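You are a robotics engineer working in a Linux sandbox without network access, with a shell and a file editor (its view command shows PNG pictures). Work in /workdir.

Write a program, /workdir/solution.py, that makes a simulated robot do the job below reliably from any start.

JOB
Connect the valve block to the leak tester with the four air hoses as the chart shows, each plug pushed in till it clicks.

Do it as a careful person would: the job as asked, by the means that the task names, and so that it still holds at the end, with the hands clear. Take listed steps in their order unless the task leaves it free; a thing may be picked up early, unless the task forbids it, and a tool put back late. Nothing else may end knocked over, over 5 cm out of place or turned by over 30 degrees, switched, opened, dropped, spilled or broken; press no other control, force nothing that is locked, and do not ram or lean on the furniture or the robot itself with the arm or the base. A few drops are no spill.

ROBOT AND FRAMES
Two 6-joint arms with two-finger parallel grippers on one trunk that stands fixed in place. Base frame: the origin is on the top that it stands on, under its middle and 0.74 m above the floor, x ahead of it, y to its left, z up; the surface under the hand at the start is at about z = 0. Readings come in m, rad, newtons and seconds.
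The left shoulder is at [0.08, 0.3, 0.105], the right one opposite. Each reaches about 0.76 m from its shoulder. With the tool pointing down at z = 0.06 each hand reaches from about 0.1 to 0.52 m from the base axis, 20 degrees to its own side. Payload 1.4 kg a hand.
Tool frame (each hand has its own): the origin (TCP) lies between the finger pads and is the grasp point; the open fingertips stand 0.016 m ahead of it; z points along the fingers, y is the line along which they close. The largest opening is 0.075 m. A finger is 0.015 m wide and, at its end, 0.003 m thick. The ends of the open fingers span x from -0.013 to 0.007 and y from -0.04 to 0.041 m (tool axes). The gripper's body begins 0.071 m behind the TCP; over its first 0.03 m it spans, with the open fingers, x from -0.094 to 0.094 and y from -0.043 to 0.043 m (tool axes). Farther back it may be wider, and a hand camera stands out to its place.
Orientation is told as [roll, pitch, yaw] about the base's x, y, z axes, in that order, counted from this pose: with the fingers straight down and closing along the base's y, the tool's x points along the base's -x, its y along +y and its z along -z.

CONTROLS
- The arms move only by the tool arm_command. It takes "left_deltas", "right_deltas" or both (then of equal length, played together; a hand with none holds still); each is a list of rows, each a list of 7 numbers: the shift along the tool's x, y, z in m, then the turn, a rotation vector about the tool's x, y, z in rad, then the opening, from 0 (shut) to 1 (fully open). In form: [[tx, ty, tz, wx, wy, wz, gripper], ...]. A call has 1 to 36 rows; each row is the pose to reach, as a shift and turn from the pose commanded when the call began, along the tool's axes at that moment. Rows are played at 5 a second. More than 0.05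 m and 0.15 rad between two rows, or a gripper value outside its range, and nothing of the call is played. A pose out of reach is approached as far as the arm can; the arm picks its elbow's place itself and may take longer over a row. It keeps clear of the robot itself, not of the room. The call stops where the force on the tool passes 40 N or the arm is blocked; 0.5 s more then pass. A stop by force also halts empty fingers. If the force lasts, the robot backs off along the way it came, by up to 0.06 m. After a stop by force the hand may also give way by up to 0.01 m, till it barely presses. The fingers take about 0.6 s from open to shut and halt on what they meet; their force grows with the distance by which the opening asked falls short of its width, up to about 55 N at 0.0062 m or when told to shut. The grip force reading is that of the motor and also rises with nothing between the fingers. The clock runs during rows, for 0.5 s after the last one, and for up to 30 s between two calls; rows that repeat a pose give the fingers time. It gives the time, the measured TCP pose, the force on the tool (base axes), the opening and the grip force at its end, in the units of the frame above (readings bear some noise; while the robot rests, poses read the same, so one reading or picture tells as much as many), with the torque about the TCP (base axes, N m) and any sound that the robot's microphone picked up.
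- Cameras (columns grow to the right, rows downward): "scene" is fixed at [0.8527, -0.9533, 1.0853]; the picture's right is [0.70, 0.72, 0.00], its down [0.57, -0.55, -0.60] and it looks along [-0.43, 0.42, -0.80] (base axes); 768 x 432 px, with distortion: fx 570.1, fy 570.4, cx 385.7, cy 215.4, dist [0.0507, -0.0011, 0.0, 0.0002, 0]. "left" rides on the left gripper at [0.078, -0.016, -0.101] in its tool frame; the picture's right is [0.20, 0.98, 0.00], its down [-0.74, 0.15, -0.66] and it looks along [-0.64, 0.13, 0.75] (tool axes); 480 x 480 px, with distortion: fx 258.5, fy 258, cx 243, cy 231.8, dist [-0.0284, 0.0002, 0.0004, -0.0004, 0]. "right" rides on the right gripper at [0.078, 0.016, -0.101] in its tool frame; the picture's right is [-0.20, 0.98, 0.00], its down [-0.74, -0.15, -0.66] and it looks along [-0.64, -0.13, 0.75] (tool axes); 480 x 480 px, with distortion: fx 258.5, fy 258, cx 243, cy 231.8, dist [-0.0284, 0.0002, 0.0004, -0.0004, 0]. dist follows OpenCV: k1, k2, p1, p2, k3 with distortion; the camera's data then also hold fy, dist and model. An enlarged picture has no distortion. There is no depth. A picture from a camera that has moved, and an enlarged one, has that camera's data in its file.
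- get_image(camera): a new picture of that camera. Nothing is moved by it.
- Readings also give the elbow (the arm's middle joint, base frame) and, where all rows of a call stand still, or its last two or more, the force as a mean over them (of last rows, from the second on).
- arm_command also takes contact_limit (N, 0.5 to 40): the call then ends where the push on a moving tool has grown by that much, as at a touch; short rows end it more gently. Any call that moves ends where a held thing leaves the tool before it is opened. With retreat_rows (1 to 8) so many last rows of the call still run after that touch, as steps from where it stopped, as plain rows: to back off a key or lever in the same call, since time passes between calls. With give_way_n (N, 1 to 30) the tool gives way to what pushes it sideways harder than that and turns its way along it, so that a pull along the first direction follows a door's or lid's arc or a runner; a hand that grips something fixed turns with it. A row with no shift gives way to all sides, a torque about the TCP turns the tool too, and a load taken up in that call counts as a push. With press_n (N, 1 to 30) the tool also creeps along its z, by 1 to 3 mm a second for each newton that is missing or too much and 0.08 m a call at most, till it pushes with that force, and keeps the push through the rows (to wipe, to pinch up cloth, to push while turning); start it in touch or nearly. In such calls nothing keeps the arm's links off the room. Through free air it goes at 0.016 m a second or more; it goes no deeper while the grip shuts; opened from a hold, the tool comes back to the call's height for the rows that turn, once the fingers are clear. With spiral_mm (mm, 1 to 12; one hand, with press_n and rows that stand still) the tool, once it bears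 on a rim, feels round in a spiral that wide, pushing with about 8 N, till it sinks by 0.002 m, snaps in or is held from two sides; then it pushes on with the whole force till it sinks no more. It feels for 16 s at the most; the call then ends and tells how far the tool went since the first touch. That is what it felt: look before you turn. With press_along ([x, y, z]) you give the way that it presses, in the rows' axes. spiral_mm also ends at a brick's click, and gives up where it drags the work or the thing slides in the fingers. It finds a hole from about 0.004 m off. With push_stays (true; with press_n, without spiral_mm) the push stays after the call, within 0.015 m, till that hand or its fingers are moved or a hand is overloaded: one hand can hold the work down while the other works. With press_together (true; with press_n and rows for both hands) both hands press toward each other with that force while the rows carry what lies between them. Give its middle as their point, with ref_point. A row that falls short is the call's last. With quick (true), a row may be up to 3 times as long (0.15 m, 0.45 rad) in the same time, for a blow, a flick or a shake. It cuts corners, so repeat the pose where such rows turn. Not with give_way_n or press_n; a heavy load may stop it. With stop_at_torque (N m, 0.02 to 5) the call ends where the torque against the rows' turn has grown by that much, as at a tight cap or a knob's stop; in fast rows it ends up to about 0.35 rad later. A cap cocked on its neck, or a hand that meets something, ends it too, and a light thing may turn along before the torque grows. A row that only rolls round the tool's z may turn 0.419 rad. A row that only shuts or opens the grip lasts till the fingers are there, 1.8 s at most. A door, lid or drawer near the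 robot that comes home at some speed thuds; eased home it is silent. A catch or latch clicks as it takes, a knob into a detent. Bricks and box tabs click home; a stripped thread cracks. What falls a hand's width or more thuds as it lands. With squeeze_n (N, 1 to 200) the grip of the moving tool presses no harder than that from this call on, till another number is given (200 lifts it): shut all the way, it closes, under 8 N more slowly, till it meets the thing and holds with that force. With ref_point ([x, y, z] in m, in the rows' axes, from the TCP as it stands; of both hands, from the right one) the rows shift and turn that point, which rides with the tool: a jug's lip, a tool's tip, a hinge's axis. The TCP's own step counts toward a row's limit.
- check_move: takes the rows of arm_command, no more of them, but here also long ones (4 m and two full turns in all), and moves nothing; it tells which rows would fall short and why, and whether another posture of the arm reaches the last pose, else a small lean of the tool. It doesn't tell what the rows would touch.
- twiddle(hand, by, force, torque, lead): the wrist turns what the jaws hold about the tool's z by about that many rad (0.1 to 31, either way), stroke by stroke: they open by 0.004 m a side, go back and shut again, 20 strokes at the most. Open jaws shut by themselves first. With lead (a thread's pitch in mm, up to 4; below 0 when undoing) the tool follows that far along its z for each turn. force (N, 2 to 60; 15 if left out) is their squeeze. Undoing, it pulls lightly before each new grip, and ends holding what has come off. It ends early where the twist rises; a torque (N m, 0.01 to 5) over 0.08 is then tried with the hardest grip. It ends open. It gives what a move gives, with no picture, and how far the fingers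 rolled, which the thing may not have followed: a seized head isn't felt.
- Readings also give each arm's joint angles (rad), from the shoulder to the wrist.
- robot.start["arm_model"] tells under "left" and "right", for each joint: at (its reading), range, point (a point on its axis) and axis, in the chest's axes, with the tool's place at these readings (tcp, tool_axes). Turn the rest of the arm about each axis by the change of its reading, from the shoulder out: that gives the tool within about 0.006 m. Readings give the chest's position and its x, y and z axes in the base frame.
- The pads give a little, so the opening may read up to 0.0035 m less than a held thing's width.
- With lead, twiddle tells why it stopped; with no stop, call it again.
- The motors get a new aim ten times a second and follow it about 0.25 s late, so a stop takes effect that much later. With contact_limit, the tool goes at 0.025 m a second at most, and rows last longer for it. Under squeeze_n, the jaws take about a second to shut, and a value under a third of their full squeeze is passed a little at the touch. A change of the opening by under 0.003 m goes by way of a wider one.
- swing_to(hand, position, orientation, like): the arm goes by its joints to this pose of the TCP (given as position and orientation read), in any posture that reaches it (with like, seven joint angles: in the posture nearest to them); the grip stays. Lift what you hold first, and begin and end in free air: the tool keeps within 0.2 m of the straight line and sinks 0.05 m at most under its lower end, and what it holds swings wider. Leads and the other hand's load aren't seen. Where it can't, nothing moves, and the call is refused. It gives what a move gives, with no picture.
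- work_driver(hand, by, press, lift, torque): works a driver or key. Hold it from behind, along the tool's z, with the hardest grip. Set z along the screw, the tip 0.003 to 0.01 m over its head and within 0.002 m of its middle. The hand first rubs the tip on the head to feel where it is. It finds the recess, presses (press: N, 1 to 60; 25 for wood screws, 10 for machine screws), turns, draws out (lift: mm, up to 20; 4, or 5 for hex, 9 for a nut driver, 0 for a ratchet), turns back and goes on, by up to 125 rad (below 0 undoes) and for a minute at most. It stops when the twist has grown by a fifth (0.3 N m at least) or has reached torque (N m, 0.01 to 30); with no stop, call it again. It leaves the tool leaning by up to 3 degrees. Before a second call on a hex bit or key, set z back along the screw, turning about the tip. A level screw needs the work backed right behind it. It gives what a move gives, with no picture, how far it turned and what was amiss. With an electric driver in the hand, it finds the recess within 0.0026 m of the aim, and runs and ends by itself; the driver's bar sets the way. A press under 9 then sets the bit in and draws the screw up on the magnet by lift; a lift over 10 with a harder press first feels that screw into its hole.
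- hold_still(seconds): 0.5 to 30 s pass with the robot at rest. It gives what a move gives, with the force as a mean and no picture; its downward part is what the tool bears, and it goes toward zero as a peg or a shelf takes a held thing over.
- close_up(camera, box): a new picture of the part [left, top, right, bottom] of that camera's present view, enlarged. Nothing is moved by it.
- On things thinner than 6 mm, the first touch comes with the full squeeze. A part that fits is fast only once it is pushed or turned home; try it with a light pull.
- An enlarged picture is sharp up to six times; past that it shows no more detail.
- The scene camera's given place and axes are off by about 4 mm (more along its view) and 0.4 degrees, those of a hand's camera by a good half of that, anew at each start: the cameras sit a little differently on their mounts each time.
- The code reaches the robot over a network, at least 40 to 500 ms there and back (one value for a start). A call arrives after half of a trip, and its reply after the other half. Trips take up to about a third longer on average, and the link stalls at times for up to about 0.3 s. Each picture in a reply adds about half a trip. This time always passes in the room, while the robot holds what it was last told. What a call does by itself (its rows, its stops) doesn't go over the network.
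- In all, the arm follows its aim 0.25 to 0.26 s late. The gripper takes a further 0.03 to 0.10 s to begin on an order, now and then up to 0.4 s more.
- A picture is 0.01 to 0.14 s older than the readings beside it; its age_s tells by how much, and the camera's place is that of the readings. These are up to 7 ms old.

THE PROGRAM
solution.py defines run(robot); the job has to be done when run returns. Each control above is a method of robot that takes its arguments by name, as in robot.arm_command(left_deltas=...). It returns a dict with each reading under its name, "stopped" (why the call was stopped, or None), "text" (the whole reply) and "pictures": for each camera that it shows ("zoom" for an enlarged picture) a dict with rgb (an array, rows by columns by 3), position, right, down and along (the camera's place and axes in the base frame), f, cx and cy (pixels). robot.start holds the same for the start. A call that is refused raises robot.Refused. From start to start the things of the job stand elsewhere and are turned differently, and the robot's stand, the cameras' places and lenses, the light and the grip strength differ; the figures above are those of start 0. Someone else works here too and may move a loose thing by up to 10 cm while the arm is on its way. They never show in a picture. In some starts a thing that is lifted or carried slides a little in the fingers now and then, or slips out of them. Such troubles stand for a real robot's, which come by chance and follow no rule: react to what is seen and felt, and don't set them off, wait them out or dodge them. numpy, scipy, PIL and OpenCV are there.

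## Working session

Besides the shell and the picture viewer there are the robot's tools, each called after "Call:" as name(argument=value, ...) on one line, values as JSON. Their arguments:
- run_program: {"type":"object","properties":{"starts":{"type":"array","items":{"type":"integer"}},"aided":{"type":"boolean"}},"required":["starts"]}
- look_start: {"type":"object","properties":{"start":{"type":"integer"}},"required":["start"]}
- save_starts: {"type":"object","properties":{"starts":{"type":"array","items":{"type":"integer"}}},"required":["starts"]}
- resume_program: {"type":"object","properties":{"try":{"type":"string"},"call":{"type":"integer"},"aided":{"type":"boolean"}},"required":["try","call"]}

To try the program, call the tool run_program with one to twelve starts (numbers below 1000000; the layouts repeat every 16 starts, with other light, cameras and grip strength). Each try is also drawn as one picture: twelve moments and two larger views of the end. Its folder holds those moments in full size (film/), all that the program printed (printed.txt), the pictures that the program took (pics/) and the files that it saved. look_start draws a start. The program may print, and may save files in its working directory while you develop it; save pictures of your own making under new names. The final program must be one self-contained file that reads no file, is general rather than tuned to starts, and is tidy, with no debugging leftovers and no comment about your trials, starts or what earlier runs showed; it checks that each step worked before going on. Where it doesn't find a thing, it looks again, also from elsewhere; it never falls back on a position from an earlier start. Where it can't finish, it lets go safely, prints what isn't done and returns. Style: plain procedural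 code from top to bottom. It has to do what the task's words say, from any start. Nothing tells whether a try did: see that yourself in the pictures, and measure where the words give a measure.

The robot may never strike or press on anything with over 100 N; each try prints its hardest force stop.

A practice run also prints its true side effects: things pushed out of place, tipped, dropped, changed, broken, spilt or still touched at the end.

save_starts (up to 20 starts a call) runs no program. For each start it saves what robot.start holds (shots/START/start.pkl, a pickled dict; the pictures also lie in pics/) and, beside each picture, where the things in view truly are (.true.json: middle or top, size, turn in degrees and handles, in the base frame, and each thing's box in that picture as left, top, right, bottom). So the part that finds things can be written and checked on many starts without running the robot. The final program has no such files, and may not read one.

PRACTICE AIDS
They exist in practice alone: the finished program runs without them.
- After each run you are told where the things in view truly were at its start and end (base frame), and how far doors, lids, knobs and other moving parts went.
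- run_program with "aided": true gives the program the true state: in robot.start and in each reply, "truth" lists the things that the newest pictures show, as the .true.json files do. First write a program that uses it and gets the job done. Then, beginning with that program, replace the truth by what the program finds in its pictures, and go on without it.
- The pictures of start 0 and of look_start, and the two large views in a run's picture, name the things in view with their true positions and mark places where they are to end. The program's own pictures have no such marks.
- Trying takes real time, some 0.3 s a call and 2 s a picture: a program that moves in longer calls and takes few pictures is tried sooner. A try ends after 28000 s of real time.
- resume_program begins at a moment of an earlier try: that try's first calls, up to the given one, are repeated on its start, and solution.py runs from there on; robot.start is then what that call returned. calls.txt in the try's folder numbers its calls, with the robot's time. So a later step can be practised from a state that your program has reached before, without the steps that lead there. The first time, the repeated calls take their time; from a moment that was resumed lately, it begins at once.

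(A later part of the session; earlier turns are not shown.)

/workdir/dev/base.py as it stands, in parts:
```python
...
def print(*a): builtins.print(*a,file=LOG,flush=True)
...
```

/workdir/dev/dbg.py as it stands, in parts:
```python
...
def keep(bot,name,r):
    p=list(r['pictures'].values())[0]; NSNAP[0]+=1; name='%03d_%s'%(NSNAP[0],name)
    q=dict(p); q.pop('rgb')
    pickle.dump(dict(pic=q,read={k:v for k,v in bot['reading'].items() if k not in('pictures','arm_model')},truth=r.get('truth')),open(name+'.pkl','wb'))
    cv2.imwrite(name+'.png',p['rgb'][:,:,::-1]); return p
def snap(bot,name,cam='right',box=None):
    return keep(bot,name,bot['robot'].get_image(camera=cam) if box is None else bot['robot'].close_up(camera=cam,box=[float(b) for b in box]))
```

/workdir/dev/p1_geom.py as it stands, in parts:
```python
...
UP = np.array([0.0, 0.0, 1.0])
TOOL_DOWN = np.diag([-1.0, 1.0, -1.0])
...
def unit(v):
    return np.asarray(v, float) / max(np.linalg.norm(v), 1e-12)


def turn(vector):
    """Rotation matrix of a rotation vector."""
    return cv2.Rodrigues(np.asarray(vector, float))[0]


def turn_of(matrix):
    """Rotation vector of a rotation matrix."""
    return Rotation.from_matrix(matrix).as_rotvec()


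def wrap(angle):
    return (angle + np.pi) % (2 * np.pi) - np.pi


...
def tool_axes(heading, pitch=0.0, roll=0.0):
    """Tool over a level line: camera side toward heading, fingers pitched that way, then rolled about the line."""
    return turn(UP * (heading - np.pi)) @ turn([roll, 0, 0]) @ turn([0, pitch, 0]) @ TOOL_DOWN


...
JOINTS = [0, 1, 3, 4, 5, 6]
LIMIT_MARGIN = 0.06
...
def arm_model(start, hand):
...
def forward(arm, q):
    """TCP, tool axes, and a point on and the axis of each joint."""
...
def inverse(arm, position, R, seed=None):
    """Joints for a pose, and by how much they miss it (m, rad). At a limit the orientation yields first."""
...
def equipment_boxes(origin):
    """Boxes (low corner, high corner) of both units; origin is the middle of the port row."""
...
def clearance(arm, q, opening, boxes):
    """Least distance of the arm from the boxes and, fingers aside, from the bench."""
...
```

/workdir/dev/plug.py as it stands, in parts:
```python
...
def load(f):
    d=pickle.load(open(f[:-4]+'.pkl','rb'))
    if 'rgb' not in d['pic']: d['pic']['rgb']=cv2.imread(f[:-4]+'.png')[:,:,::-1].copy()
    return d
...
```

```bash
cd /workdir; cat dev/mont.py; python3 dev/mont.py view/a.png 4 360 runs/007_start0/{001_hover,002_hoverz,004_lowz,006_shut,007_shutz,008_heldz,009_label,012_label,013_heldz,014_label,015_heldz,016_in}.png
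```

```text
import sys,cv2,numpy as np
def mont(ims,out,cols=2,w=None):
    ims=[cv2.imread(i) if isinstance(i,str) else i for i in ims]
    if w: ims=[cv2.resize(i,(w,int(round(i.shape[0]*w/i.shape[1]))),interpolation=cv2.INTER_AREA if i.shape[1]>w else cv2.INTER_CUBIC) for i in ims]
    H=max(i.shape[0] for i in ims);W=max(i.shape[1] for i in ims)
    rows=(len(ims)+cols-1)//cols
    M=np.zeros((rows*H,cols*W,3),np.uint8)
    for k,i in enumerate(ims):
        if i.ndim==2:i=cv2.cvtColor(i,cv2.COLOR_GRAY2BGR)
        M[k//cols*H:k//cols*H+i.shape[0],k%cols*W:k%cols*W+i.shape[1]]=i
    cv2.imwrite(out,M)
if __name__=='__main__':
    mont(sys.argv[4:],sys.argv[1],int(sys.argv[2]),int(sys.argv[3]) or None)
```

View /workdir/view/a.png

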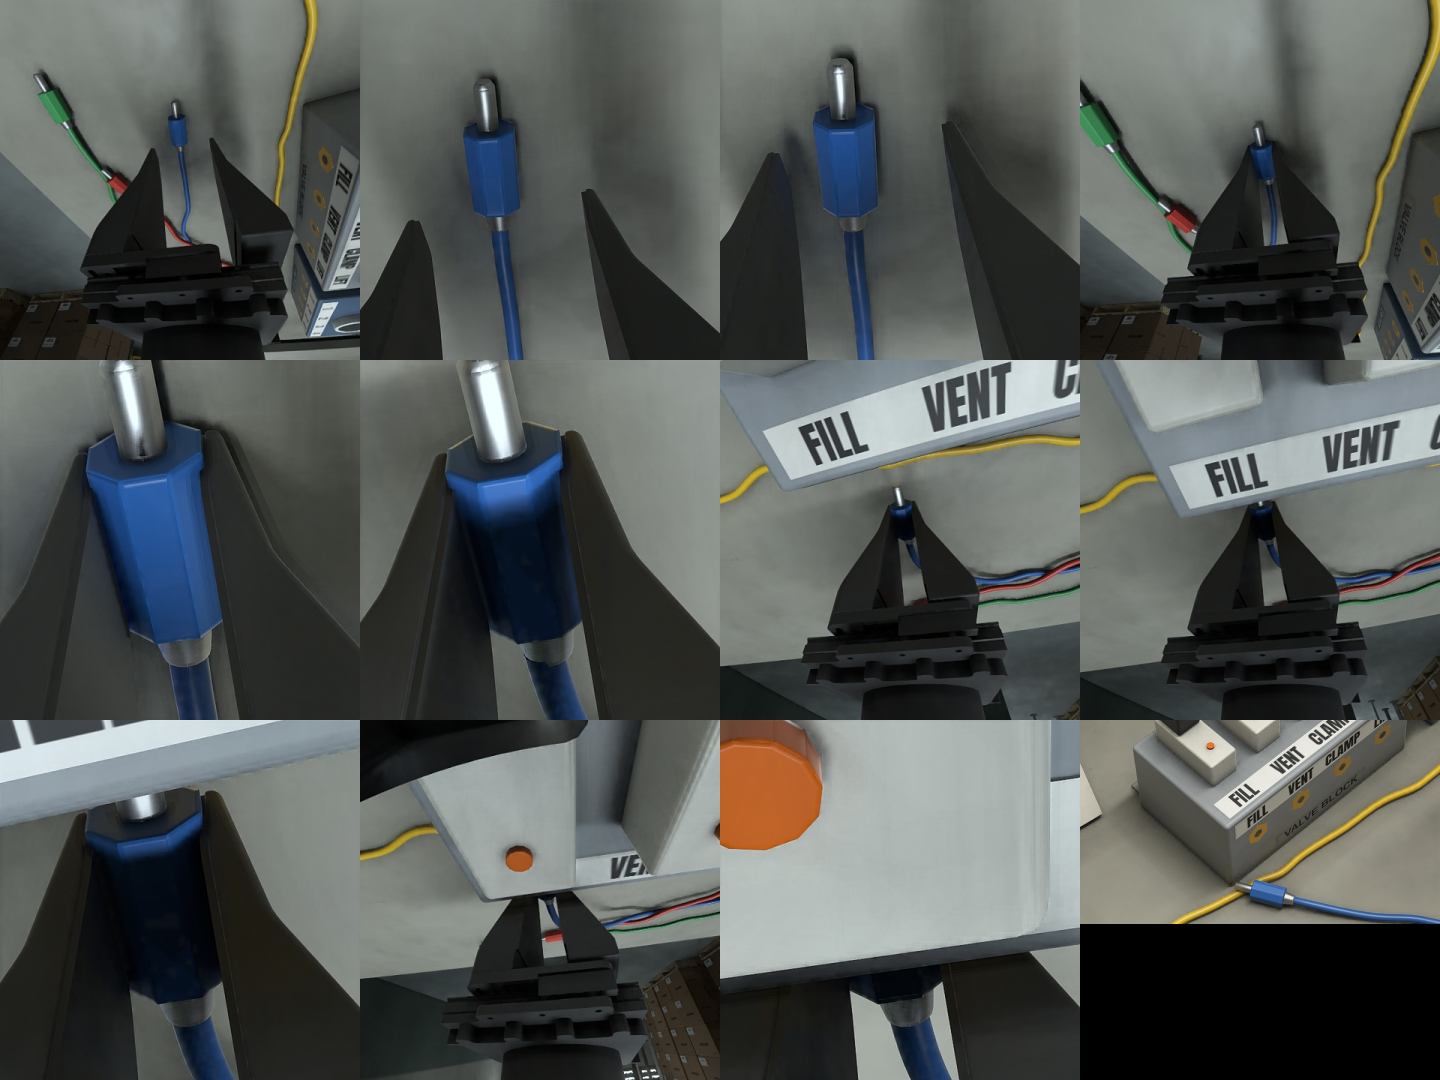

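```bash
cd /workdir/dev
python3 - <<'E'
import pickle,numpy as np,json,glob
exec(open('p1_geom.py').read())
s=pickle.load(open('../shots/0/start.pkl','rb'))
print(np.round(s['arm_model']['right']['range'],2).tolist())
arm=arm_model(s,'right')
for y in(-0.478,-0.337,-0.243,-0.102):
  for p in(0,8):
    q,a,b=inverse(arm,np.array([0.325,y,0.052]),tool_axes(np.pi,np.radians(p)))
    tcp,tool,pts,ax=forward(arm,q); J=np.cross(ax,tcp+tool@[0.015,0,0.009]-pts)
    print(y,p,q.round(2),'dq/10N',(J@[-10,0,0]/np.array([80,80,80,10,10,10])).round(3),'clr %.3f'%clearance(arm,q,0.014,equipment_boxes(np.array([0.31,-0.29,0.0435]))[1:]))
for i in range(16):
    T=json.load(open(glob.glob(f'../shots/{i}/pics/*scene*.true.json')[0]))
    T=T if isinstance(T,list) else T.get('things',T)
    P=[t for t in T if 'plug' in t['name']]
    print(i,' '.join('%s(%.2f,%.2f|%.2f)'%(t['name'][0],*t['centre'][:2],np.hypot(t['centre'][0]-.06,t['centre'][1]-(0.3 if t['centre'][1]>-0.3 else -0.3))) for t in sorted(P,key=lambda t:t['centre'][1])))
E
cut -c1-200 lab_emb.py | tail -3; python3 -c "
import pickle
d=pickle.load(open('../runs/007_start0/008_heldz.pkl','rb')); print(d['pic']); print(d['read']['text'])"
```

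```text
[[-2.58, 3.02], [-1.54, 2.06], [0.0, 0.0], [0.03, 3.05], [-1.54, 1.54], [0.03, 3.11], [-2.06, 2.06]]
-0.478 0 [-0.52  0.35  1.7   1.09  1.57 -0.52] dq/10N [-0.022  0.007  0.034  0.216  0.087  0.   ] clr 0.001
-0.478 8 [-0.49  0.47  1.57  1.23  1.64 -0.49] dq/10N [-0.022  0.007  0.033  0.21   0.078  0.   ] clr 0.010
-0.337 0 [-0.12  0.19  1.91  1.04  1.57 -0.12] dq/10N [-0.005  0.008  0.04   0.247  0.021  0.   ] clr 0.000
-0.337 8 [-0.11  0.32  1.78  1.18  1.59 -0.11] dq/10N [-0.005  0.007  0.039  0.237  0.018  0.   ] clr 0.010
-0.243 0 [0.18 0.2  1.9  1.04 1.57 0.18] dq/10N [ 0.007  0.008  0.039  0.245 -0.032  0.   ] clr 0.025
-0.243 8 [0.17 0.33 1.77 1.18 1.55 0.17] dq/10N [ 0.007  0.007  0.038  0.235 -0.028  0.   ] clr 0.031
-0.102 0 [0.57 0.39 1.64 1.1  1.57 0.57] dq/10N [ 0.025  0.007  0.032  0.21  -0.095  0.   ] clr 0.014
-0.102 8 [0.54 0.51 1.51 1.24 1.5  0.53] dq/10N [ 0.025  0.006  0.031  0.205 -0.084  0.   ] clr 0.008
0 y(0.32,-0.71|0.49) g(0.52,-0.58|0.54) b(0.42,-0.53|0.43) r(0.51,-0.48|0.49) y(0.35,-0.10|0.49) g(0.54,0.04|0.54) b(0.46,0.09|0.46) r(0.39,0.12|0.38)
1 r(0.47,-0.70|0.57) y(0.41,-0.63|0.48) g(0.53,-0.59|0.55) b(0.37,-0.51|0.38) r(0.54,-0.09|0.62) y(0.47,-0.01|0.51) g(0.44,0.03|0.47) b(0.39,0.11|0.38)
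2 b(0.46,-0.66|0.53) y(0.40,-0.58|0.44) r(0.42,-0.50|0.41) g(0.58,-0.44|0.54) b(0.47,-0.04|0.53) y(0.36,0.04|0.40) r(0.53,0.11|0.51) g(0.42,0.15|0.39)
3 y(0.48,-0.63|0.53) r(0.43,-0.56|0.45) b(0.34,-0.50|0.35) g(0.50,-0.48|0.48) y(0.38,-0.02|0.45) r(0.44,0.06|0.45) b(0.33,0.12|0.32) g(0.48,0.14|0.45)
4 y(0.34,-0.75|0.53) g(0.46,-0.70|0.56) r(0.58,-0.65|0.63) b(0.45,-0.55|0.46) y(0.36,-0.13|0.52) g(0.50,-0.08|0.59) r(0.57,-0.03|0.61) b(0.39,0.06|0.41)
5 r(0.59,-0.69|0.66) g(0.47,-0.63|0.53) y(0.35,-0.61|0.42) b(0.34,-0.54|0.37) r(0.57,-0.07|0.63) g(0.49,-0.01|0.53) y(0.43,0.01|0.47) b(0.36,0.08|0.37)
6 y(0.41,-0.72|0.55) r(0.56,-0.70|0.64) g(0.34,-0.69|0.48) b(0.44,-0.55|0.45) y(0.37,-0.10|0.51) r(0.58,-0.09|0.65) g(0.43,-0.08|0.53) b(0.48,0.07|0.48)
7 y(0.40,-0.63|0.47) r(0.56,-0.61|0.59) b(0.34,-0.53|0.37) g(0.49,-0.48|0.47) y(0.34,-0.02|0.42) r(0.60,0.01|0.61) b(0.38,0.09|0.38) g(0.46,0.14|0.43)
8 r(0.44,-0.70|0.56) g(0.43,-0.65|0.51) b(0.48,-0.64|0.55) y(0.39,-0.61|0.45) r(0.56,-0.10|0.64) g(0.50,-0.04|0.56) b(0.47,-0.03|0.52) y(0.40,0.01|0.45)
9 g(0.47,-0.65|0.54) b(0.43,-0.62|0.49) y(0.35,-0.58|0.40) r(0.46,-0.55|0.47) g(0.55,-0.03|0.59) b(0.47,-0.01|0.51) r(0.46,0.06|0.47)
10 y(0.53,-0.73|0.64) r(0.46,-0.66|0.54) b(0.33,-0.61|0.41) g(0.34,-0.47|0.33) y(0.37,-0.16|0.56) r(0.54,-0.05|0.59) b(0.33,-0.01|0.40) g(0.47,0.12|0.45)
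11 y(0.36,-0.76|0.55) b(0.33,-0.63|0.43) g(0.48,-0.58|0.51) r(0.44,-0.49|0.42) y(0.37,-0.14|0.53) b(0.47,-0.03|0.53) g(0.52,0.04|0.53) r(0.58,0.10|0.56)
12 r(0.48,-0.68|0.57) b(0.45,-0.66|0.53) y(0.39,-0.59|0.44) g(0.53,-0.47|0.50) b(0.36,-0.06|0.47) r(0.51,-0.06|0.57) y(0.41,0.02|0.45) g(0.44,0.13|0.42)
13 r(0.55,-0.69|0.63) g(0.36,-0.68|0.48) y(0.44,-0.58|0.47) b(0.44,-0.50|0.43) g(0.48,-0.08|0.57) r(0.59,-0.07|0.64) y(0.32,0.03|0.37) b(0.32,0.10|0.33)
14 r(0.47,-0.75|0.61) b(0.45,-0.61|0.50) y(0.33,-0.58|0.39) g(0.52,-0.56|0.53) r(0.48,-0.13|0.61) b(0.46,0.01|0.50) y(0.35,0.04|0.39) g(0.50,0.06|0.50)
15 r(0.60,-0.73|0.69) y(0.38,-0.71|0.52) g(0.50,-0.64|0.56) b(0.39,-0.63|0.47) r(0.45,-0.13|0.58) y(0.34,-0.09|0.48) g(0.51,-0.02|0.56) b(0.46,-0.01|0.51)
RECT=np.array([[LX0,-LY],[LX1,-LY],[LX1,LY],[LX0,LY]])

POLYS={k:[np.array(q) for q in v] for k,v in {'valve': [[[-0.0235, 0.094], [-0.0052, 0.094], [-0.0052, -0.094], [-0.0235, -0.094]], [[-0.02072, -0.07488], [-0.00802, -0.07498], [-0.00782, -0.07482], [
{'position': array([ 0.2972, -0.4619,  0.1561]), 'right': array([ 1.849e-01,  9.827e-01, -1.000e-04]), 'down': array([ 0.8351, -0.157 ,  0.5272]), 'along': array([ 0.5181, -0.0975, -0.8497]), 'f': 1372.1, 'cx': 202.3, 'cy': 329.6, 'age_s': 0.029}
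clock: 12.5
left_position: [0.3977, 0.2925, 0.1083]
left_orientation: [-0.016, 0.011, 0.002]
left_force: [-0.2, 0.0, 0.2]
left_torque: [0.01, 0.01, 0.02]
left_opening: 0.075
left_grasp_force: 0.0
left_joint angles: [0.012, 0.438, 0.0, 1.356, 1.358, 1.555, 0.014]
left_elbow: [0.194, 0.2979, 0.3438]
right_position: [0.3566, -0.4717, 0.0432]
right_orientation: [0.042, 0.173, 0.024]
right_force: [3.3, -2.2, -1.5]
right_torque: [0.0, 0.07, 0.02]
right_opening: 0.0139
right_grasp_force: 55.1
right_joint angles: [-0.449, 0.623, 0.0, 1.377, 1.316, 1.611, -0.464]
right_elbow: [0.2196, -0.376, 0.3192]
right joints allow a turn about the tool's z of: [2.618, -1.571]
chest position: [-0.0, -0.0, 0.1051]
chest axes: [[1.0, 0.0, 0.0], [0.0, 1.0, 0.0], [0.0, 0.0, 1.0]]
```

```bash
cd /workdir/dev; cat > p2_motion.py <<'E'
# ---------------------------------------------------------------- motion

HANDS = ("left", "right")
FULL_OPENING = 0.075
JOINT_STIFFNESS = np.array([80.0, 80.0, 80.0, 10.0, 10.0, 10.0])
JOINT_PLAY = np.array([0.008, 0.024, 0.015, 0.018, 0.016, 0.020])   # how far friction lets each joint trail


def make_bot(robot):
    """The robot, its newest reading and what each hand was last told."""
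    bot = {"robot": robot, "reading": robot.start, "clicks": 0,
           "arm": {hand: arm_model(robot.start, hand) for hand in HANDS},
           "opening": {hand: FULL_OPENING for hand in HANDS},
           "lag": {hand: np.array([-JOINT_PLAY, JOINT_PLAY]) for hand in HANDS}}
    bot["aim"] = {hand: measured(bot, hand) for hand in HANDS}
    return bot


def call(bot, control, **arguments):
    reply = getattr(bot["robot"], control)(**arguments)
    if "right_position" in reply:
        bot["reading"] = reply
    bot["clicks"] += "click" in reply["text"].lower()
    return reply


def measured(bot, hand):
    reading = bot["reading"]
    R = Rotation.from_euler("xyz", reading[hand + "_orientation"]).as_matrix() @ TOOL_DOWN
    return np.array(reading[hand + "_position"]), R


def joints(bot, hand):
    return np.array(bot["reading"][hand + "_joint angles"])[JOINTS]


def joints_for(bot, hand, pose):
    """Joint angles of a pose near the present one."""
    arm = bot["arm"][hand]
    whole_range = dict(arm, low=arm["low"] - LIMIT_MARGIN, high=arm["high"] + LIMIT_MARGIN)
    return inverse(whole_range, *pose, seed=joints(bot, hand))[0]


def reset_aim(bot, hand):
    """Make the commanded pose known again: the rows of arm_command count from it."""
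    bot["aim"][hand] = position, R = measured(bot, hand)
    try:
        call(bot, "swing_to", hand=hand, position=position.tolist(), like=bot["reading"][hand + "_joint angles"],
             orientation=Rotation.from_matrix(R @ TOOL_DOWN).as_euler("xyz").tolist())
    except bot["robot"].Refused:
        pass


def play(bot, hand, poses, opening=None, **options):
    """Command the poses, one a row. Returns whether all of them were played."""
    if opening is not None:
        bot["opening"][hand] = opening
    grip = float(np.clip(bot["opening"][hand] / FULL_OPENING, 0, 1))
    for first in range(0, len(poses), 36):
        part = poses[first:first + 36]
        origin, axes = bot["aim"][hand]
        rows = [[*(axes.T @ (p - origin)).tolist(), *turn_of(axes.T @ R).tolist(), grip] for p, R in part]
        reply = call(bot, "arm_command", **{hand + "_deltas": rows}, **options)
        if reply["stopped"] or "out of reach" in reply["text"]:
            reset_aim(bot, hand)
            return False
        bot["aim"][hand] = part[-1]
    return True


def play_joints(bot, hand, route, opening=None, **options):
    """Go through the joint angles, in rows short enough to be accepted."""
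    arm = bot["arm"][hand]
    q0, (p0, R0) = joints_for(bot, hand, bot["aim"][hand]), bot["aim"][hand]
    poses = []
    for q1 in route:
        q1 = np.clip(q1, arm["low"] - LIMIT_MARGIN / 2, arm["high"] + LIMIT_MARGIN / 2)
        p1, R1 = forward(arm, q1)[:2]
        count = int(np.ceil(max(np.linalg.norm(p1 - p0) / 0.044, np.linalg.norm(turn_of(R1 @ R0.T)) / 0.135, 1e-6)))
        poses += [forward(arm, q0 + (q1 - q0) * s)[:2] for s in np.arange(1, count + 1) / count]
        q0, p0, R0 = q1, p1, R1
    return play(bot, hand, poses, opening, **options)


def straight_route(arm, q, waypoints, step=0.04):
    """Joint angles along straight lines from q through the waypoints."""
    route = []
    p0, R0 = forward(arm, q)[:2]
    for p1, R1 in waypoints:
        spin = turn_of(R1 @ R0.T)
        count = int(max(1, np.ceil(np.linalg.norm(p1 - p0) / step), np.ceil(np.linalg.norm(spin) / 0.13)))
        for s in np.arange(1, count + 1) / count:
            q = inverse(arm, p0 + (p1 - p0) * s, turn(spin * s) @ R0, seed=q)[0]
            route.append(q)
        p0, R0 = p1, R1
    return route


def set_opening(bot, hand, opening):
    play(bot, hand, [bot["aim"][hand]], opening)
    return bot["reading"][hand + "_opening"]


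def nudge(bot, hand, position, R, step=0.01, learn=True):
    """Short straight move to a pose as it is read. Each joint is led by as much as it was last seen to trail."""
    arm, lag = bot["arm"][hand], bot["lag"][hand]
    now = joints_for(bot, hand, measured(bot, hand))
    lead = joints_for(bot, hand, bot["aim"][hand]) - now
    route = straight_route(arm, now, [(position, R)], step)
    change = route[-1] - now
    moving, way = np.abs(change) > 0.0015, (change > 0).astype(int)
    lead = np.where(moving, lag[way, range(6)], lead)
    done = play_joints(bot, hand, [q + lead for q in route + route[-1:]])
    if done and learn:
        trail = joints_for(bot, hand, bot["aim"][hand]) - joints_for(bot, hand, measured(bot, hand))
        usual = (2 * way - 1) * JOINT_PLAY
        lag[way[moving], np.flatnonzero(moving)] = np.clip(trail, usual - JOINT_PLAY, usual + JOINT_PLAY)[moving]
    return done


def lean(bot, hand, q, point, force):
    """Joint angles to command so that the soft arm, resting at q, pushes with that force at that point."""
    _, _, points, axes = forward(bot["arm"][hand], q)
    return q + np.cross(axes, point - points) @ force / JOINT_STIFFNESS


E
cat > p3_vision.py <<'E'
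# ---------------------------------------------------------------- pictures

def look(bot, camera, box=None):
    if box is None:
        reply = call(bot, "get_image", camera=camera)
    else:
        reply = call(bot, "close_up", camera=camera, box=[float(edge) for edge in box])
    return next(iter(reply["pictures"].values()))


def camera_axes(pic):
    return np.array([pic["right"], pic["down"], pic["along"]]).T


def project(pic, points):
    local = (np.asarray(points, float) - pic["position"]) @ camera_axes(pic)
    xy = local[..., :2] / np.maximum(local[..., 2:], 1e-4)
    if "dist" in pic:
        k1, k2, p1, p2 = pic["dist"][:4]
        x, y = xy[..., 0], xy[..., 1]
        r2 = np.minimum(x * x + y * y, 4)
        radial = 1 + k1 * r2 + k2 * r2 * r2
        xy = np.stack([x * radial + 2 * p1 * x * y + p2 * (r2 + 2 * x * x),
                       y * radial + p1 * (r2 + 2 * y * y) + 2 * p2 * x * y], -1)
    return xy * [pic["f"], pic.get("fy", pic["f"])] + [pic["cx"], pic["cy"]]


def at_height(pic, pixels, height):
    """Where the rays through the pixels meet a level plane."""
    xy = (np.asarray(pixels, float) - [pic["cx"], pic["cy"]]) / [pic["f"], pic.get("fy", pic["f"])]
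    if "dist" in pic:
        xy = xy / (1 + pic["dist"][0] * np.sum(xy * xy, -1, keepdims=True))
    rays = np.concatenate([xy, np.ones_like(xy[..., :1])], -1) @ camera_axes(pic).T
    return pic["position"] + rays * (height - pic["position"][2]) / np.minimum(rays[..., 2:], -1e-3)


def sample(image, pixels):
    pixels = np.asarray(pixels, np.float32)
    return cv2.remap(image, pixels[..., 0], pixels[..., 1], cv2.INTER_LINEAR, borderMode=cv2.BORDER_REPLICATE)


def in_view(pic, pixels, margin=2):
    height, width = pic["rgb"].shape[:2]
    return np.all((pixels > margin) & (pixels < np.array([width, height]) - 1 - margin), axis=-1)


def placed(pose, points):
    return pose[0] + np.asarray(points, float) @ pose[1].T


def relative(pose, frame):
    """The pose as seen from the frame."""
    return frame[1].T @ (pose[0] - frame[0]), frame[1].T @ pose[1]


def chained(frame, pose):
    return placed(frame, pose[0]), frame[1] @ pose[1]


def edge_samples(segments, step):
    """Points and tangents along line segments."""
    points, tangents = [], []
    for a, b in segments:
        count = max(1, int(np.linalg.norm(b - a) / step))
        points += [a + (b - a) * (k + 0.5) / count for k in range(count)]
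        tangents += [unit(b - a)] * count
    return np.array(points), np.array(tangents)


def edge_normals(pic, points, tangents):
    pixels = project(pic, points)
    along = project(pic, points + 1e-4 * tangents) - pixels
    along /= np.linalg.norm(along, axis=-1, keepdims=True)
    return pixels, np.stack([-along[..., 1], along[..., 0]], -1)


def fit_edges(pic, image, edges, pose, reaches, firmness):
    """Move a pose till its model edges lie on the picture's. Returns the pose and the share of edges that do.

    In a grey image the edges must be brighter to their right; in a colour image any step counts.
    firmness holds the turns about the pose's own axes near where they began.
    """
    origin, axes = pose
    for reach in reaches:
        points = placed((origin, axes), edges[0])
        pixels, normals = edge_normals(pic, points, edges[1] @ axes.T)
        seen = in_view(pic, pixels, reach + 2)
        if seen.sum() < 30:
            return pose, 0.0
        points, pixels, normals = points[seen], pixels[seen], normals[seen]
        offsets = np.arange(-reach - 1, reach + 1.1, 0.5)
        profile = sample(image, pixels[:, None] + offsets[None, :, None] * normals[:, None])
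        slope, offsets = profile[:, 2:] - profile[:, :-2], offsets[1:-1]
        slope = slope if slope.ndim == 2 else np.linalg.norm(slope, axis=-1)
        best = np.argmax(slope * (1 - 0.3 * (offsets / reach) ** 2), axis=1)
        peak = slope[np.arange(len(best)), best]
        crest = np.maximum(slope - 0.6 * peak[:, None], 0) * (np.abs(offsets - offsets[best, None]) <= 2)
        found = crest @ offsets / (crest.sum(1) + 1e-9)
        clear = (peak > 0.35 * np.median(peak)) & (np.abs(offsets[best]) < reach)
        middle = points.mean(0)
        moves = [np.broadcast_to(axis, points.shape) for axis in np.eye(3)]
        moves += [np.cross(axis, points - middle) for axis in axes.T]
        J = np.array([np.sum((project(pic, points + 1e-5 * move) - pixels) * normals, 1) / 1e-5 for move in moves]
                     + [np.ones(len(points))]).T      # the last unknown: by how much blur shifts all edges
        prior = np.diag([1e3, 1e3, 1e3, *firmness, 1 if image.ndim == 2 else 1e6])
        turned = np.r_[0, 0, 0, turn_of(pose[1].T @ axes), 0]
        weight = clear * 1.0
        for _ in range(5):
            step = np.linalg.solve((J.T * weight) @ J + prior, (J.T * weight) @ found - prior @ turned)
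            miss = found - J @ step
            weight = clear / (1 + (miss / (0.2 * reach)) ** 2)
        spin = turn(axes @ step[3:6])
        origin, axes = middle + step[:3] + spin @ (origin - middle), spin @ axes
    return (origin, axes), np.mean(clear & (np.abs(miss) < 0.35 * reaches[-1]))


# ---------------------------------------------------------------- the labels on the units

LABEL_HEIGHT = 0.0381   # of the strip on top of a unit, over its ports


def label_outlines(name):
    """Outlines of the strip and its print, in the unit's frame: from the middle of its ports, x out of its face."""
    return [np.c_[np.reshape(outline, (-1, 2)) * 1e-5, np.full(len(outline) // 2, LABEL_HEIGHT)]
            for outline in LABELS[name]]


def label_image(name, cell, x_range, y_range):
    """The strip as it reads, in cells of that size: rows along the unit's x, columns along its y."""
    corner = np.array([y_range[0], x_range[0]])
    size = np.round(np.array([x_range[1] - x_range[0], y_range[1] - y_range[0]]) / cell).astype(int)
    fine = np.zeros(size * 4, np.uint8)
    cv2.fillPoly(fine, [np.round(((outline[:, 1::-1] - corner) * 4 / cell - 0.5) * 16).astype(np.int32)
                        for outline in label_outlines(name)], 255, shift=4)
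    return cv2.resize(fine, None, fx=0.25, fy=0.25, interpolation=cv2.INTER_AREA).astype(np.float32)


def search_label(pic, grey, name, pose, centre):
    """Rough pose of a unit, from the stretch of its label around centre (the unit's y)."""
    cell, spread = 0.0005, 0.035
    x_range, y_range = (-0.027, -0.002), (max(-0.1, centre - 0.06), min(0.1, centre + 0.06))
    template = cv2.GaussianBlur(label_image(name, cell, x_range, y_range), (0, 0), 1.5)
    y, x = np.meshgrid(np.arange(y_range[0] - spread, y_range[1] + spread, cell) + cell / 2,
                       np.arange(x_range[0] - spread, x_range[1] + spread, cell) + cell / 2)
    grid = np.stack([x, y, np.full_like(x, LABEL_HEIGHT)], -1)
    pivot = np.array([-0.014, centre, LABEL_HEIGHT])
    best = (-1, pose)
    for rise, yaw in itertools.product(np.arange(-0.018, 0.02, 0.006), np.arange(-0.15, 0.16, 0.05)):
        axes = pose[1] @ turn(UP * yaw)
        origin = placed(pose, pivot) - axes @ pivot + UP * rise
        view = cv2.GaussianBlur(sample(grey, project(pic, placed((origin, axes), grid))), (0, 0), 1.5)
        _, score, _, (column, row) = cv2.minMaxLoc(cv2.matchTemplate(view, template, cv2.TM_CCOEFF_NORMED))
        if score > best[0]:
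            best = (score, (origin + axes @ [row * cell - spread, column * cell - spread, 0], axes))
    return best[1]


def find_label(pic, name, pose):
    """Pose of a unit as this picture's camera data make it appear, or None; pose is where it is expected."""
    grey = pic["rgb"].astype(np.float32).mean(2)
    sharp = cv2.GaussianBlur(grey, (0, 0), 0.7)
    edges = edge_samples([pair for outline in label_outlines(name) for pair in zip(outline, np.roll(outline, -1, 0))],
                         0.0006)
    found, share = fit_edges(pic, sharp, edges, pose, (8, 6, 4, 3, 2, 2), (20, 20, 20))
    if share < 0.8:
        centre = np.clip((pose[1].T @ (pic["position"] - pose[0]))[1] - 0.015, -0.08, 0.08)
        found, share = fit_edges(pic, sharp, edges, search_label(pic, grey, name, pose, centre),
                                 (8, 6, 4, 3, 2, 2), (20, 20, 20))
    return found if share > 0.65 else None


# ---------------------------------------------------------------- plugs

PLUG_FLATS = 0.014      # across its eight-sided body
PLUG_BODY = 0.0245
PLUG_TIP = 0.015
TIP_RADIUS = 0.003
AHEAD = np.array([1.0, 0.0, 0.0])


def plug_corners():
    """Corners of the body's front face. A plug's frame lies in that face, x along the tip, z down."""
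    angles = np.pi / 8 + np.arange(8) * np.pi / 4
    return PLUG_FLATS / 2 / np.cos(np.pi / 8) * np.stack([0 * angles, np.sin(angles), -np.cos(angles)], -1)


def plug_edges(eye):
    """The edges of a gripped plug that show from eye, given in the plug's frame."""
    corners, side = plug_corners(), unit(np.cross(eye, AHEAD))
    facing = [unit(corners[k - 1] + corners[k]) @ unit(eye - corners[k]) > 0.1 for k in range(8)]
    segments = [(s * side * TIP_RADIUS + AHEAD * 0.002, s * side * TIP_RADIUS + AHEAD * 0.011) for s in (-1, 1)]
    for k in range(8):
        a, b = 0.9 * corners[k - 1] + 0.1 * corners[k], 0.1 * corners[k - 1] + 0.9 * corners[k]
        if (a + b) @ eye > 0 or abs((a + b) @ side) / 2 > TIP_RADIUS + 0.001:
            segments.append((a, b))
        if facing[k]:
            segments.append((a - AHEAD * PLUG_BODY, b - AHEAD * PLUG_BODY))
        sides_seen = int(facing[k]) + int(facing[(k + 1) % 8])
        if sides_seen:
            segments.append((corners[k] - AHEAD * 0.001, corners[k] - AHEAD * (0.012 if sides_seen == 2 else 0.005)))
    return edge_samples(segments, 0.0008)


def find_held_plug(pic, tool, pitch):
    """Pose of the gripped plug in the tool's frame, and the share of its edges seen; pitch is the expected one."""
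    edges = plug_edges(tool[1].T @ (pic["position"] - tool[0]) - [0.015, 0, 0.008])
    image = np.sqrt(pic["rgb"].astype(np.float32) + 4)
    soft, sharp = cv2.GaussianBlur(image, (0, 0), 2.5), cv2.GaussianBlur(image, (0, 0), 1.2)
    places = placed(tool, np.mgrid[0.004:0.028:7e-4, -0.003:0.0031:1e-3, -0.001:0.0161:7e-4].reshape(3, -1).T)
    guesses = []
    for tilt in pitch + np.arange(-0.3, 0.31, 0.1):
        axes = tool[1] @ turn([0, tilt, 0])
        points = places[:, None] + edges[0][::2] @ axes.T
        pixels, normals = project(pic, points), edge_normals(pic, points[len(points) // 2], edges[1][::2] @ axes.T)[1]
        steps = np.linalg.norm(sample(soft, pixels + 2 * normals) - sample(soft, pixels - 2 * normals), axis=-1)
        score = np.minimum(steps, 1.5).mean(1)
        guesses.append((score.max(), (places[score.argmax()], axes)))
    guesses.sort(key=lambda guess: -guess[0])
    fits = [fit_edges(pic, sharp, edges, pose, (8, 6, 4, 4), (1e3, 300, 1e4)) for _, pose in guesses[:3]]
    pose, share = max(fits, key=lambda fit: fit[1])
    return relative(pose, tool), share


E
cat > mklabels.py <<'E'
import pickle,numpy as np,textwrap
P=pickle.load(open('/workdir/dev/polys.pkl','rb'))
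out='# Outlines of the label strips on top of the units, as x, y pairs in hundredths of a millimetre.\nLABELS = {\n'
for k,v in P.items():
    out+='    "%s": [\n'%k
    for q in v:
        s=str(np.round(np.array(q)*1e5).astype(int).ravel().tolist())+','
        out+='\n'.join(textwrap.wrap(s,119,initial_indent=' '*8,subsequent_indent=' '*9))+'\n'
    out+='    ],\n'
out+='}\n\n\n'
open('/workdir/dev/p0_labels.py','w').write(out)
E
python3 mklabels.py; wc p0_labels.py
cat > lib.py <<'E'
import os,pickle,glob,json,sys,time
D='/workdir/dev/'
for _f in ('p1_geom','p2_motion','p0_labels','p3_vision','p4_scene','p5_job'):
    if os.path.exists(D+_f+'.py'): exec(compile(open(D+_f+'.py').read(),_f,'exec'))
from mont import mont
def load(f):
    f=os.path.splitext(f)[0]; d=pickle.load(open(f+'.pkl','rb'))
    if 'rgb' not in d['pic']: d['pic']['rgb']=cv2.imread(f+'.png')[:,:,::-1].copy()
    return d
def tool_of(d,h='right'): return measured({'reading':d['read']},h)
def dots(im,uv,c=(0,0,255),r=1):
    for u in np.reshape(uv,(-1,2)):
        if np.all(np.abs(u)<5000): cv2.circle(im,tuple(np.round(u*16).astype(int).tolist()),int(r*16),c,-1,cv2.LINE_AA,4)
def bgr(p): return p['rgb'][:,:,::-1].copy()
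E
cat > t9.py <<'E'
from lib import *
for f in sorted(glob.glob('../runs/007_start0/*label.pkl')):
    d=load(f); t=time.time(); r=find_label(d['pic'],'valve',(np.array([0.31,-0.29-2.5*.047,0.0435]),np.eye(3)))
    print(f[-14:],r and (r[0].round(4),np.degrees(turn_of(r[1])).round(2)),time.time()-t)
for f in ('007_shutz','008_heldz'):
    d=load('../runs/007_start0/'+f); t=time.time(); (p,R),s=find_held_plug(d['pic'],tool_of(d),-0.09); print((p*1000).round(1),np.degrees(turn_of(R)).round(1),s,time.time()-t)
E
python3 t9.py
```

```text
  93 1160 8317 p0_labels.py
/009_label.pkl (array([ 0.3114, -0.4169,  0.043 ]), array([-0.12,  0.7 ,  3.77])) 1.1652498245239258
/010_label.pkl (array([ 0.3105, -0.4162,  0.0429]), array([0.04, 0.29, 4.03])) 1.0252761840820312
/011_label.pkl (array([ 0.3108, -0.4157,  0.0419]), array([-0.05,  0.26,  3.97])) 0.8230204582214355
/012_label.pkl (array([ 0.3108, -0.4152,  0.0422]), array([0.03, 0.45, 3.92])) 0.6128475666046143
/014_label.pkl None 0.7611074447631836
[12.4  2.   6.6] [-0.2 -5.5  0.8] 0.719626168224299 0.749763011932373
[ 9.8 -0.3  4.3] [ 0.1 -1.   0.7] 0.6759259259259259 0.5642142295837402
```

```bash
cd /workdir/dev; cat > dbg.py <<'E'
import builtins, pickle, time
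LOG=open('log.txt','w')
def log(*a): builtins.print(*a,file=LOG,flush=True)
def mm(v): return (np.asarray(v)*1000).round(1).tolist()
def deg(R): return np.degrees(turn_of(R)).round(1).tolist()
NSNAP=[0]; TRUTH={}; NCALL=[0]
_call=call
def call(bot,control,**a):
    t=time.time(); r=_call(bot,control,**a); NCALL[0]+=1
    if r.get('truth'): TRUTH['now']=r['truth']
    extra=[l[:230] for l in r['text'].split('\n') if not l.startswith(('left_','right_','chest','clock','right joints','left joints'))]
    if control in('get_image','close_up'):
        p=next(iter(r['pictures'].values())); NSNAP[0]+=1; name='%03d_%s%s'%(NSNAP[0],a['camera'][0],'z' if 'box' in a else '')
        q=dict(p); q.pop('rgb')
        pickle.dump(dict(pic=q,read={k:v for k,v in bot['reading'].items() if k not in('pictures','arm_model','truth')},truth=r.get('truth')),open(name+'.pkl','wb'))
        cv2.imwrite(name+'.png',p['rgb'][:,:,::-1]); log('  #%d pic'%NCALL[0],name,[e for e in extra if 'click' in e or 'thud' in e] or '')
    else:
        h=a.get('hand') or ('left' if 'left_deltas' in a else 'right')
        log('  #%d t=%.1f (%.0fs) %s %s n=%d'%(NCALL[0],r['clock'],time.time()-t,control[:5],h[0],len(a.get(h+'_deltas',[]))),mm(r[h+'_position']),'F',r[h+'_force'],'op',r[h+'_opening'],extra or '')
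    return r
_nudge=nudge
def nudge(bot,hand,position,R,*a,**k):
    q0=joints(bot,hand); ok=_nudge(bot,hand,position,R,*a,**k); p,A=measured(bot,hand)
    log('     nudge miss',mm(p-position),deg(A@R.T),'dq',((joints(bot,hand)-q0)*1000).round().astype(int).tolist(),'trail',((joints_for(bot,hand,bot['aim'][hand])-joints_for(bot,hand,(p,A)))*1000).round().astype(int).tolist())
    return ok
def true_plugs(colour): return [t for t in TRUTH.get('now',[]) if t['name']==colour+' hose plug']
E
cat > e7.py <<'E'
def move(bot,h,way,opening=None,step=0.04):
    return play_joints(bot,h,straight_route(bot['arm'][h],joints_for(bot,h,bot['aim'][h]),way,step),opening)
def run(robot):
    bot=make_bot(robot); h='right'; reset_aim(bot,h)
    T=[t for t in robot.start['truth'] if t['name']=='blue hose plug']; c=np.array(min(T,key=lambda t:t['centre'][1])['centre'])
    G=tool_axes(np.radians(-90),np.radians(3)); g=c+[0.003,0.008,0.009]
    move(bot,h,[(np.array([0.32,-0.58,0.13]),tool_axes(np.pi+.3,0)),(g+[0,0,0.05],G)],0.03)
    nudge(bot,h,g+[0,0,0.012],G); look(bot,h)
    nudge(bot,h,g-[0,0,0.006],G,0.005,False); look(bot,h)
    set_opening(bot,h,0)
    G=tool_axes(np.pi,np.radians(3)); unit_pose=(np.array([0.31,-0.29-2.5*0.047,0.0435]),np.eye(3)); py=-0.5*0.047
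    port=placed(unit_pose,[0,py,0]); p,R=measured(bot,h)
    move(bot,h,[(p+[0,0,0.05],R),(port+[0.08,0,0.025],G),(port+[0.06,0,0.012],G)])
    pic=look(bot,h,[200,140,300,240]); held,share=find_held_plug(pic,measured(bot,h),-0.05); log('held',mm(held[0]),deg(held[1]),share)
    def state():
        nonlocal unit_pose
        f=find_label(look(bot,h),'valve',unit_pose)
        if f is None: log('no label')
        else: unit_pose=f
        plug=relative(chained(measured(bot,h),held),(placed(unit_pose,[0,py,0]),unit_pose[1]))
        log('face',mm(plug[0]),'tip',mm(placed(plug,AHEAD*PLUG_TIP)),'axis',np.degrees(plug[1][:,0]).round(1),'unit',mm(unit_pose[0]),deg(unit_pose[1]),[(t['centre'],t['tilt']) for t in true_plugs('blue') if t['centre'][1]<-0.3])
    def goal(face):
        p,R=measured(bot,h); B=unit_pose[1]@TOOL_DOWN; A=B@held[1].T
        return placed(unit_pose,[face,py,0])-A@held[0],A
    for gap in (0.012,0.006,0.004,0.003):
        state(); nudge(bot,h,*goal(PLUG_TIP+gap))
    state()
    for face in (0.012,0.006,0.001):
        nudge(bot,h,*goal(face),0.004,False); state()
    for F in (4,8,12,16,20):
        if bot['clicks']: break
        p,R=goal(0.001); q=joints_for(bot,h,(p,R)); lead=np.sign(q-joints(bot,h))*JOINT_PLAY*0
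        play_joints(bot,h,[lean(bot,h,q,placed(unit_pose,[0,py,0]),unit_pose[1]@[-F,0,0])]*2); log('F',F); state()
    q=joints(bot,h); play_joints(bot,h,[q]*2); state()
    play_joints(bot,h,[lean(bot,h,q,placed(unit_pose,[0,py,0]),unit_pose[1]@[6,0,0])]*2); log('pull'); state()
    play_joints(bot,h,[q]*2); state()
    set_opening(bot,h,0.026); look(bot,h,[200,140,300,240]); p,R=measured(bot,h)
    move(bot,h,[(p+[0.015,0,0.04],R),(np.array([0.42,-0.25,0.09]),R)])
    s=robot.start['pictures']['scene']; u,v=project(s,port); look(bot,'scene',[u-64,v-36,u+64,v+36]); log(true_plugs('blue'))
E
cat p1_geom.py p2_motion.py p0_labels.py p3_vision.py dbg.py e7.py > ../solution.py
```

```text
(no output)
```

Call:
run_program(starts=[0], aided=true)

```text
start 0: the program ran to its end; ended at 42 s after 44 calls; force stops 0; side effects: none; picture: runs/009_start0/film.png
truly, at the start (base frame, m): blue air hose middle [0.467, -0.223, 0.004]; blue hose plug middle [0.424, -0.528, 0.008], turned 178.0 degrees; blue hose plug middle [0.462, 0.086, 0.008], turned -157.0 degrees; red air hose middle [0.433, -0.186, 0.005]; red hose plug middle [0.512, -0.483, 0.008], turned 41.0 degrees; red hose plug middle [0.392, 0.119, 0.008], turned -171.0 degrees; yellow air hose middle [0.335, -0.406, 0.004]; yellow hose plug middle [0.319, -0.715, 0.008], turned -179.0 degrees; yellow hose plug middle [0.35, -0.096, 0.008], turned -180.0 degrees; green air hose middle [0.529, -0.272, 0.004]; green hose plug middle [0.52, -0.582, 0.008], turned -165.0 degrees; green hose plug middle [0.535, 0.038, 0.008], turned -164.0 degrees; hose chart middle [0.072, -0.74, 0.133], turned 83.0 degrees
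truly, at the end (base frame, m): blue air hose middle [0.469, -0.217, 0.004]; blue hose plug middle [0.348, -0.468, 0.008], turned 160.0 degrees; blue hose plug middle [0.463, 0.085, 0.008], turned -159.0 degrees; red air hose middle [0.445, -0.183, 0.005]; red hose plug middle [0.513, -0.484, 0.008], turned 51.0 degrees; red hose plug middle [0.391, 0.122, 0.008], turned -170.0 degrees; yellow air hose middle [0.335, -0.406, 0.004]; yellow hose plug middle [0.319, -0.715, 0.008], turned -180.0 degrees; yellow hose plug middle [0.35, -0.096, 0.008], turned -177.0 degrees; green air hose middle [0.529, -0.272, 0.004]; green hose plug middle [0.52, -0.582, 0.008], turned -170.0 degrees; green hose plug middle [0.535, 0.038, 0.008], turned -164.0 degrees
```

```bash
cd /workdir; grep -v ' pic ' runs/009_start0/log.txt | cut -c1-230; ls runs/009_start0/*.png | xargs -n1 basename | tr '\n' ' '
```

```text
  #1 t=0.9 (1s) swing r n=0 [187.1, -630.9, 116.7] F [1.0, -0.3, 0.3] op 0.0749 
  #2 t=4.5 (2s) arm_c r n=14 [425.9, -519.8, 72.6] F [1.0, -0.9, 0.9] op 0.0298 
  #3 t=6.3 (1s) arm_c r n=6 [427.2, -520.5, 27.7] F [-1.0, 0.3, 1.6] op 0.0298 
     nudge miss [0.2, -0.5, -1.3] [-0.0, 0.1, 0.0] dq [5, 36, 126, -159, 18, -30] trail [8, 20, 16, -16, 15, -20]
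  #5 t=8.3 (2s) arm_c r n=5 [427.2, -520.3, 15.7] F [0.3, 1.3, 5.2] op 0.0298 
     nudge miss [0.2, -0.3, 4.7] [-0.3, 0.3, 0.5] dq [2, 12, 31, -42, 5, -5] trail [7, 23, 29, -35, 8, -13]
  #7 t=9.4 (2s) arm_c r n=1 [422.1, -519.6, 15.5] F [-0.3, 0.6, 5.7] op 0.0141 
  #8 t=13.2 (14s) arm_c r n=16 [364.9, -431.1, 48.6] F [3.0, -1.6, 0.8] op 0.014 
held [13.9, 0.3, 6.4] [-0.6, -3.5, -0.0] 0.6574074074074074
face [35.9, 8.4, 3.2] tip [20.9, 9.0, 3.4] axis [-57.2   2.3   0.7] unit [313.5, -418.4, 42.0] [-0.1, 2.2, 3.8] [([0.367, -0.433, 0.04], 91)]
  #11 t=16.7 (4s) arm_c r n=3 [356.7, -440.3, 43.8] F [3.0, -0.2, -0.6] op 0.014 
     nudge miss [0.3, -0.9, -2.1] [0.2, 0.2, 0.0] dq [-19, -31, 65, -49, 18, -59] trail [-5, -33, 20, -16, 16, -16]
face [26.9, -1.2, -2.8] tip [11.9, -1.2, -2.4] axis [-57.3   0.2   1.4] unit [313.7, -418.2, 42.1] [-0.3, 1.0, 4.0] [([0.354, -0.44, 0.034], 91)]
  #13 t=17.9 (3s) arm_c r n=2 [350.8, -438.1, 47.7] F [2.9, -0.4, 0.2] op 0.014 
     nudge miss [0.2, 1.3, 0.7] [0.2, -0.3, 0.4] dq [-4, -58, 61, -35, -7, -12] trail [-7, -26, 14, -13, -11, -11]
face [20.4, 0.4, 1.2] tip [5.4, 0.3, 1.1] axis [-57.3  -0.4  -0.3] unit [314.6, -417.4, 41.4] [-0.2, 0.9, 3.9] [([0.348, -0.438, 0.038], 90)]
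  #15 t=19.2 (3s) arm_c r n=2 [348.6, -439.4, 45.9] F [3.9, 0.2, 0.0] op 0.014 
     nudge miss [-0.9, -0.7, -0.6] [-0.0, -0.0, -0.1] dq [-5, 0, 7, -3, 1, 5] trail [-4, -25, 10, -9, 16, 20]
face [18.6, -0.4, -0.9] tip [3.6, -0.4, -0.9] axis [-57.3  -0.   -0.2] unit [314.1, -417.5, 41.7] [-0.4, 1.0, 3.8] [([0.346, -0.439, 0.036], 90)]
  #17 t=20.4 (1s) arm_c r n=2 [348.3, -437.4, 46.4] F [3.8, -1.6, -0.3] op 0.014 
     nudge miss [0.3, 1.6, -0.3] [0.3, 0.1, 0.0] dq [5, 0, 2, 3, 0, 4] trail [5, -29, 11, 15, 20, 18]
face [18.5, -0.2, -0.7] tip [3.5, -0.1, -0.8] axis [-57.3   0.3  -0.1] unit [313.8, -415.8, 42.2] [-0.3, 1.3, 4.1] [([0.346, -0.439, 0.036], 90)]
  #19 t=21.9 (3s) arm_c r n=3 [343.8, -439.0, 48.0] F [3.2, -0.5, -0.2] op 0.014 
     nudge miss [2.0, -1.4, 0.7] [-0.2, -0.2, -0.1] dq [-5, -19, 19, -5, 7, -7] trail [-3, -32, 19, -10, 18, -13]
face [14.1, 0.4, 1.6] tip [-0.9, 0.4, 1.6] axis [-57.3  -0.   -0.1] unit [313.8, -417.8, 41.3] [-0.4, 1.2, 3.9] [([0.342, -0.438, 0.038], 90)]
  #21 t=24.6 (4s) arm_c r n=4 [340.7, -440.7, 48.5] F [4.0, -1.0, 0.5] op 0.014 
     nudge miss [4.9, -0.7, 2.0] [-0.4, -0.7, 0.3] dq [-5, -21, 25, -17, 4, -11] trail [-9, -31, 23, -6, 16, -12]
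face [11.3, -1.4, 1.9] tip [-3.7, -1.5, 1.7] axis [-57.3  -0.3  -0.9] unit [313.5, -417.5, 41.3] [-0.4, 1.4, 3.9] [([0.339, -0.44, 0.039], 89)]
  #23 t=26.2 (2s) arm_c r n=4 [339.8, -440.5, 49.2] F [5.2, 0.5, 0.8] op 0.014 
     nudge miss [9.4, -0.4, 2.6] [-0.9, -2.0, 0.3] dq [0, -23, 26, -23, 0, 0] trail [-14, -23, 20, 16, 15, -17]
face [10.8, -1.8, 2.3] tip [-4.2, -1.8, 1.8] axis [-57.3  -0.3  -2.2] unit [313.1, -417.0, 41.3] [-0.4, 1.6, 3.8] [([0.339, -0.44, 0.039], 88)]
  #25 t=27.5 (1s) arm_c r n=2 [338.5, -440.1, 48.9] F [5.2, 1.2, 0.8] op 0.014 
F 4
face [10.9, -2.1, 2.1] tip [-4.0, -2.2, 1.6] axis [-57.3  -0.4  -2.2] unit [311.6, -416.2, 41.5] [-0.2, 1.9, 3.8] [([0.339, -0.44, 0.039], 88)]
  #27 t=28.7 (1s) arm_c r n=2 [337.5, -439.6, 48.8] F [9.3, 1.0, 1.0] op 0.014 
F 8
face [10.8, -1.9, 2.1] tip [-4.2, -1.9, 1.5] axis [-57.3  -0.3  -2.3] unit [310.8, -415.8, 41.6] [-0.1, 2.1, 3.7] [([0.339, -0.441, 0.039], 88)]
  #29 t=29.9 (1s) arm_c r n=2 [336.5, -439.4, 48.7] F [13.3, 1.4, 0.4] op 0.014 
F 12
face [10.9, -1.9, 1.9] tip [-4.0, -2.0, 1.3] axis [-57.3  -0.2  -2.2] unit [309.6, -415.5, 41.8] [-0.0, 2.3, 3.7] [([0.339, -0.441, 0.039], 88)]
  #31 t=31.1 (1s) arm_c r n=2 [335.6, -439.3, 48.9] F [15.6, 2.0, -0.5] op 0.014 
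F 16
face [10.9, -2.0, 2.1] tip [-4.1, -2.1, 1.5] axis [-57.3  -0.2  -2.3] unit [308.7, -415.4, 41.9] [0.1, 2.5, 3.7] [([0.339, -0.441, 0.039], 88)]
  #33 t=32.4 (2s) arm_c r n=2 [335.0, -439.3, 48.8] F [19.2, 2.8, 0.9] op 0.014 
F 20
face [10.9, -2.1, 2.2] tip [-4.1, -2.1, 1.6] axis [-57.2  -0.3  -2.3] unit [308.1, -415.3, 41.8] [0.1, 2.7, 3.6] [([0.339, -0.441, 0.039], 88)]
  #35 t=34.3 (2s) arm_c r n=5 [340.0, -440.5, 48.6] F [1.5, 0.6, -0.6] op 0.014 
face [10.9, -2.3, 1.9] tip [-4.1, -2.3, 1.3] axis [-57.3  -0.2  -2.2] unit [313.2, -416.4, 41.3] [-0.3, 1.5, 3.8] [([0.339, -0.441, 0.039], 88)]
  #37 t=37.0 (4s) arm_c r n=3 [364.9, -442.8, 44.6] F [-0.9, 0.8, -0.2] op 0.014 
pull
face [33.9, -5.3, -3.4] tip [19.1, -5.4, -5.5] axis [-56.8  -0.3  -7.9] unit [315.7, -417.4, 41.1] [-0.7, 1.0, 4.0] [([0.363, -0.444, 0.035], 82)]
  #39 t=38.4 (2s) arm_c r n=3 [340.8, -438.3, 48.3] F [0.9, 0.0, -0.3] op 0.014 
face [11.8, 0.5, 1.5] tip [-3.2, 0.5, 0.8] axis [-57.2  -0.1  -2.6] unit [313.4, -417.0, 41.2] [-0.4, 1.5, 3.8] [([0.34, -0.438, 0.039], 88)]
  #41 t=39.6 (2s) arm_c r n=1 [339.0, -437.7, 47.1] F [1.6, 0.2, 1.1] op 0.026 
  #43 t=41.8 (1s) arm_c r n=7 [422.5, -253.5, 89.6] F [-3.4, 1.1, -1.2] op 0.026 
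[{'name': 'blue hose plug', 'centre': [0.348, -0.468, 0.008], 'size': [0.015, 0.015, 0.048], 'yaw': 160.0, 'tilt': 92, 'foot_top_z': [0.0, 0.017]}, {'name': 'blue hose plug', 'centre': [0.463, 0.085, 0.008], 'size': [0.015, 0.015,
001_r.png 002_r.png 003_rz.png 004_r.png 005_r.png 006_r.png 007_r.png 008_r.png 009_r.png 010_r.png 011_r.png 012_r.png 013_r.png 014_r.png 015_r.png 016_r.png 017_r.png 018_r.png 019_r.png 020_rz.png 021_sz.png film.png 
```

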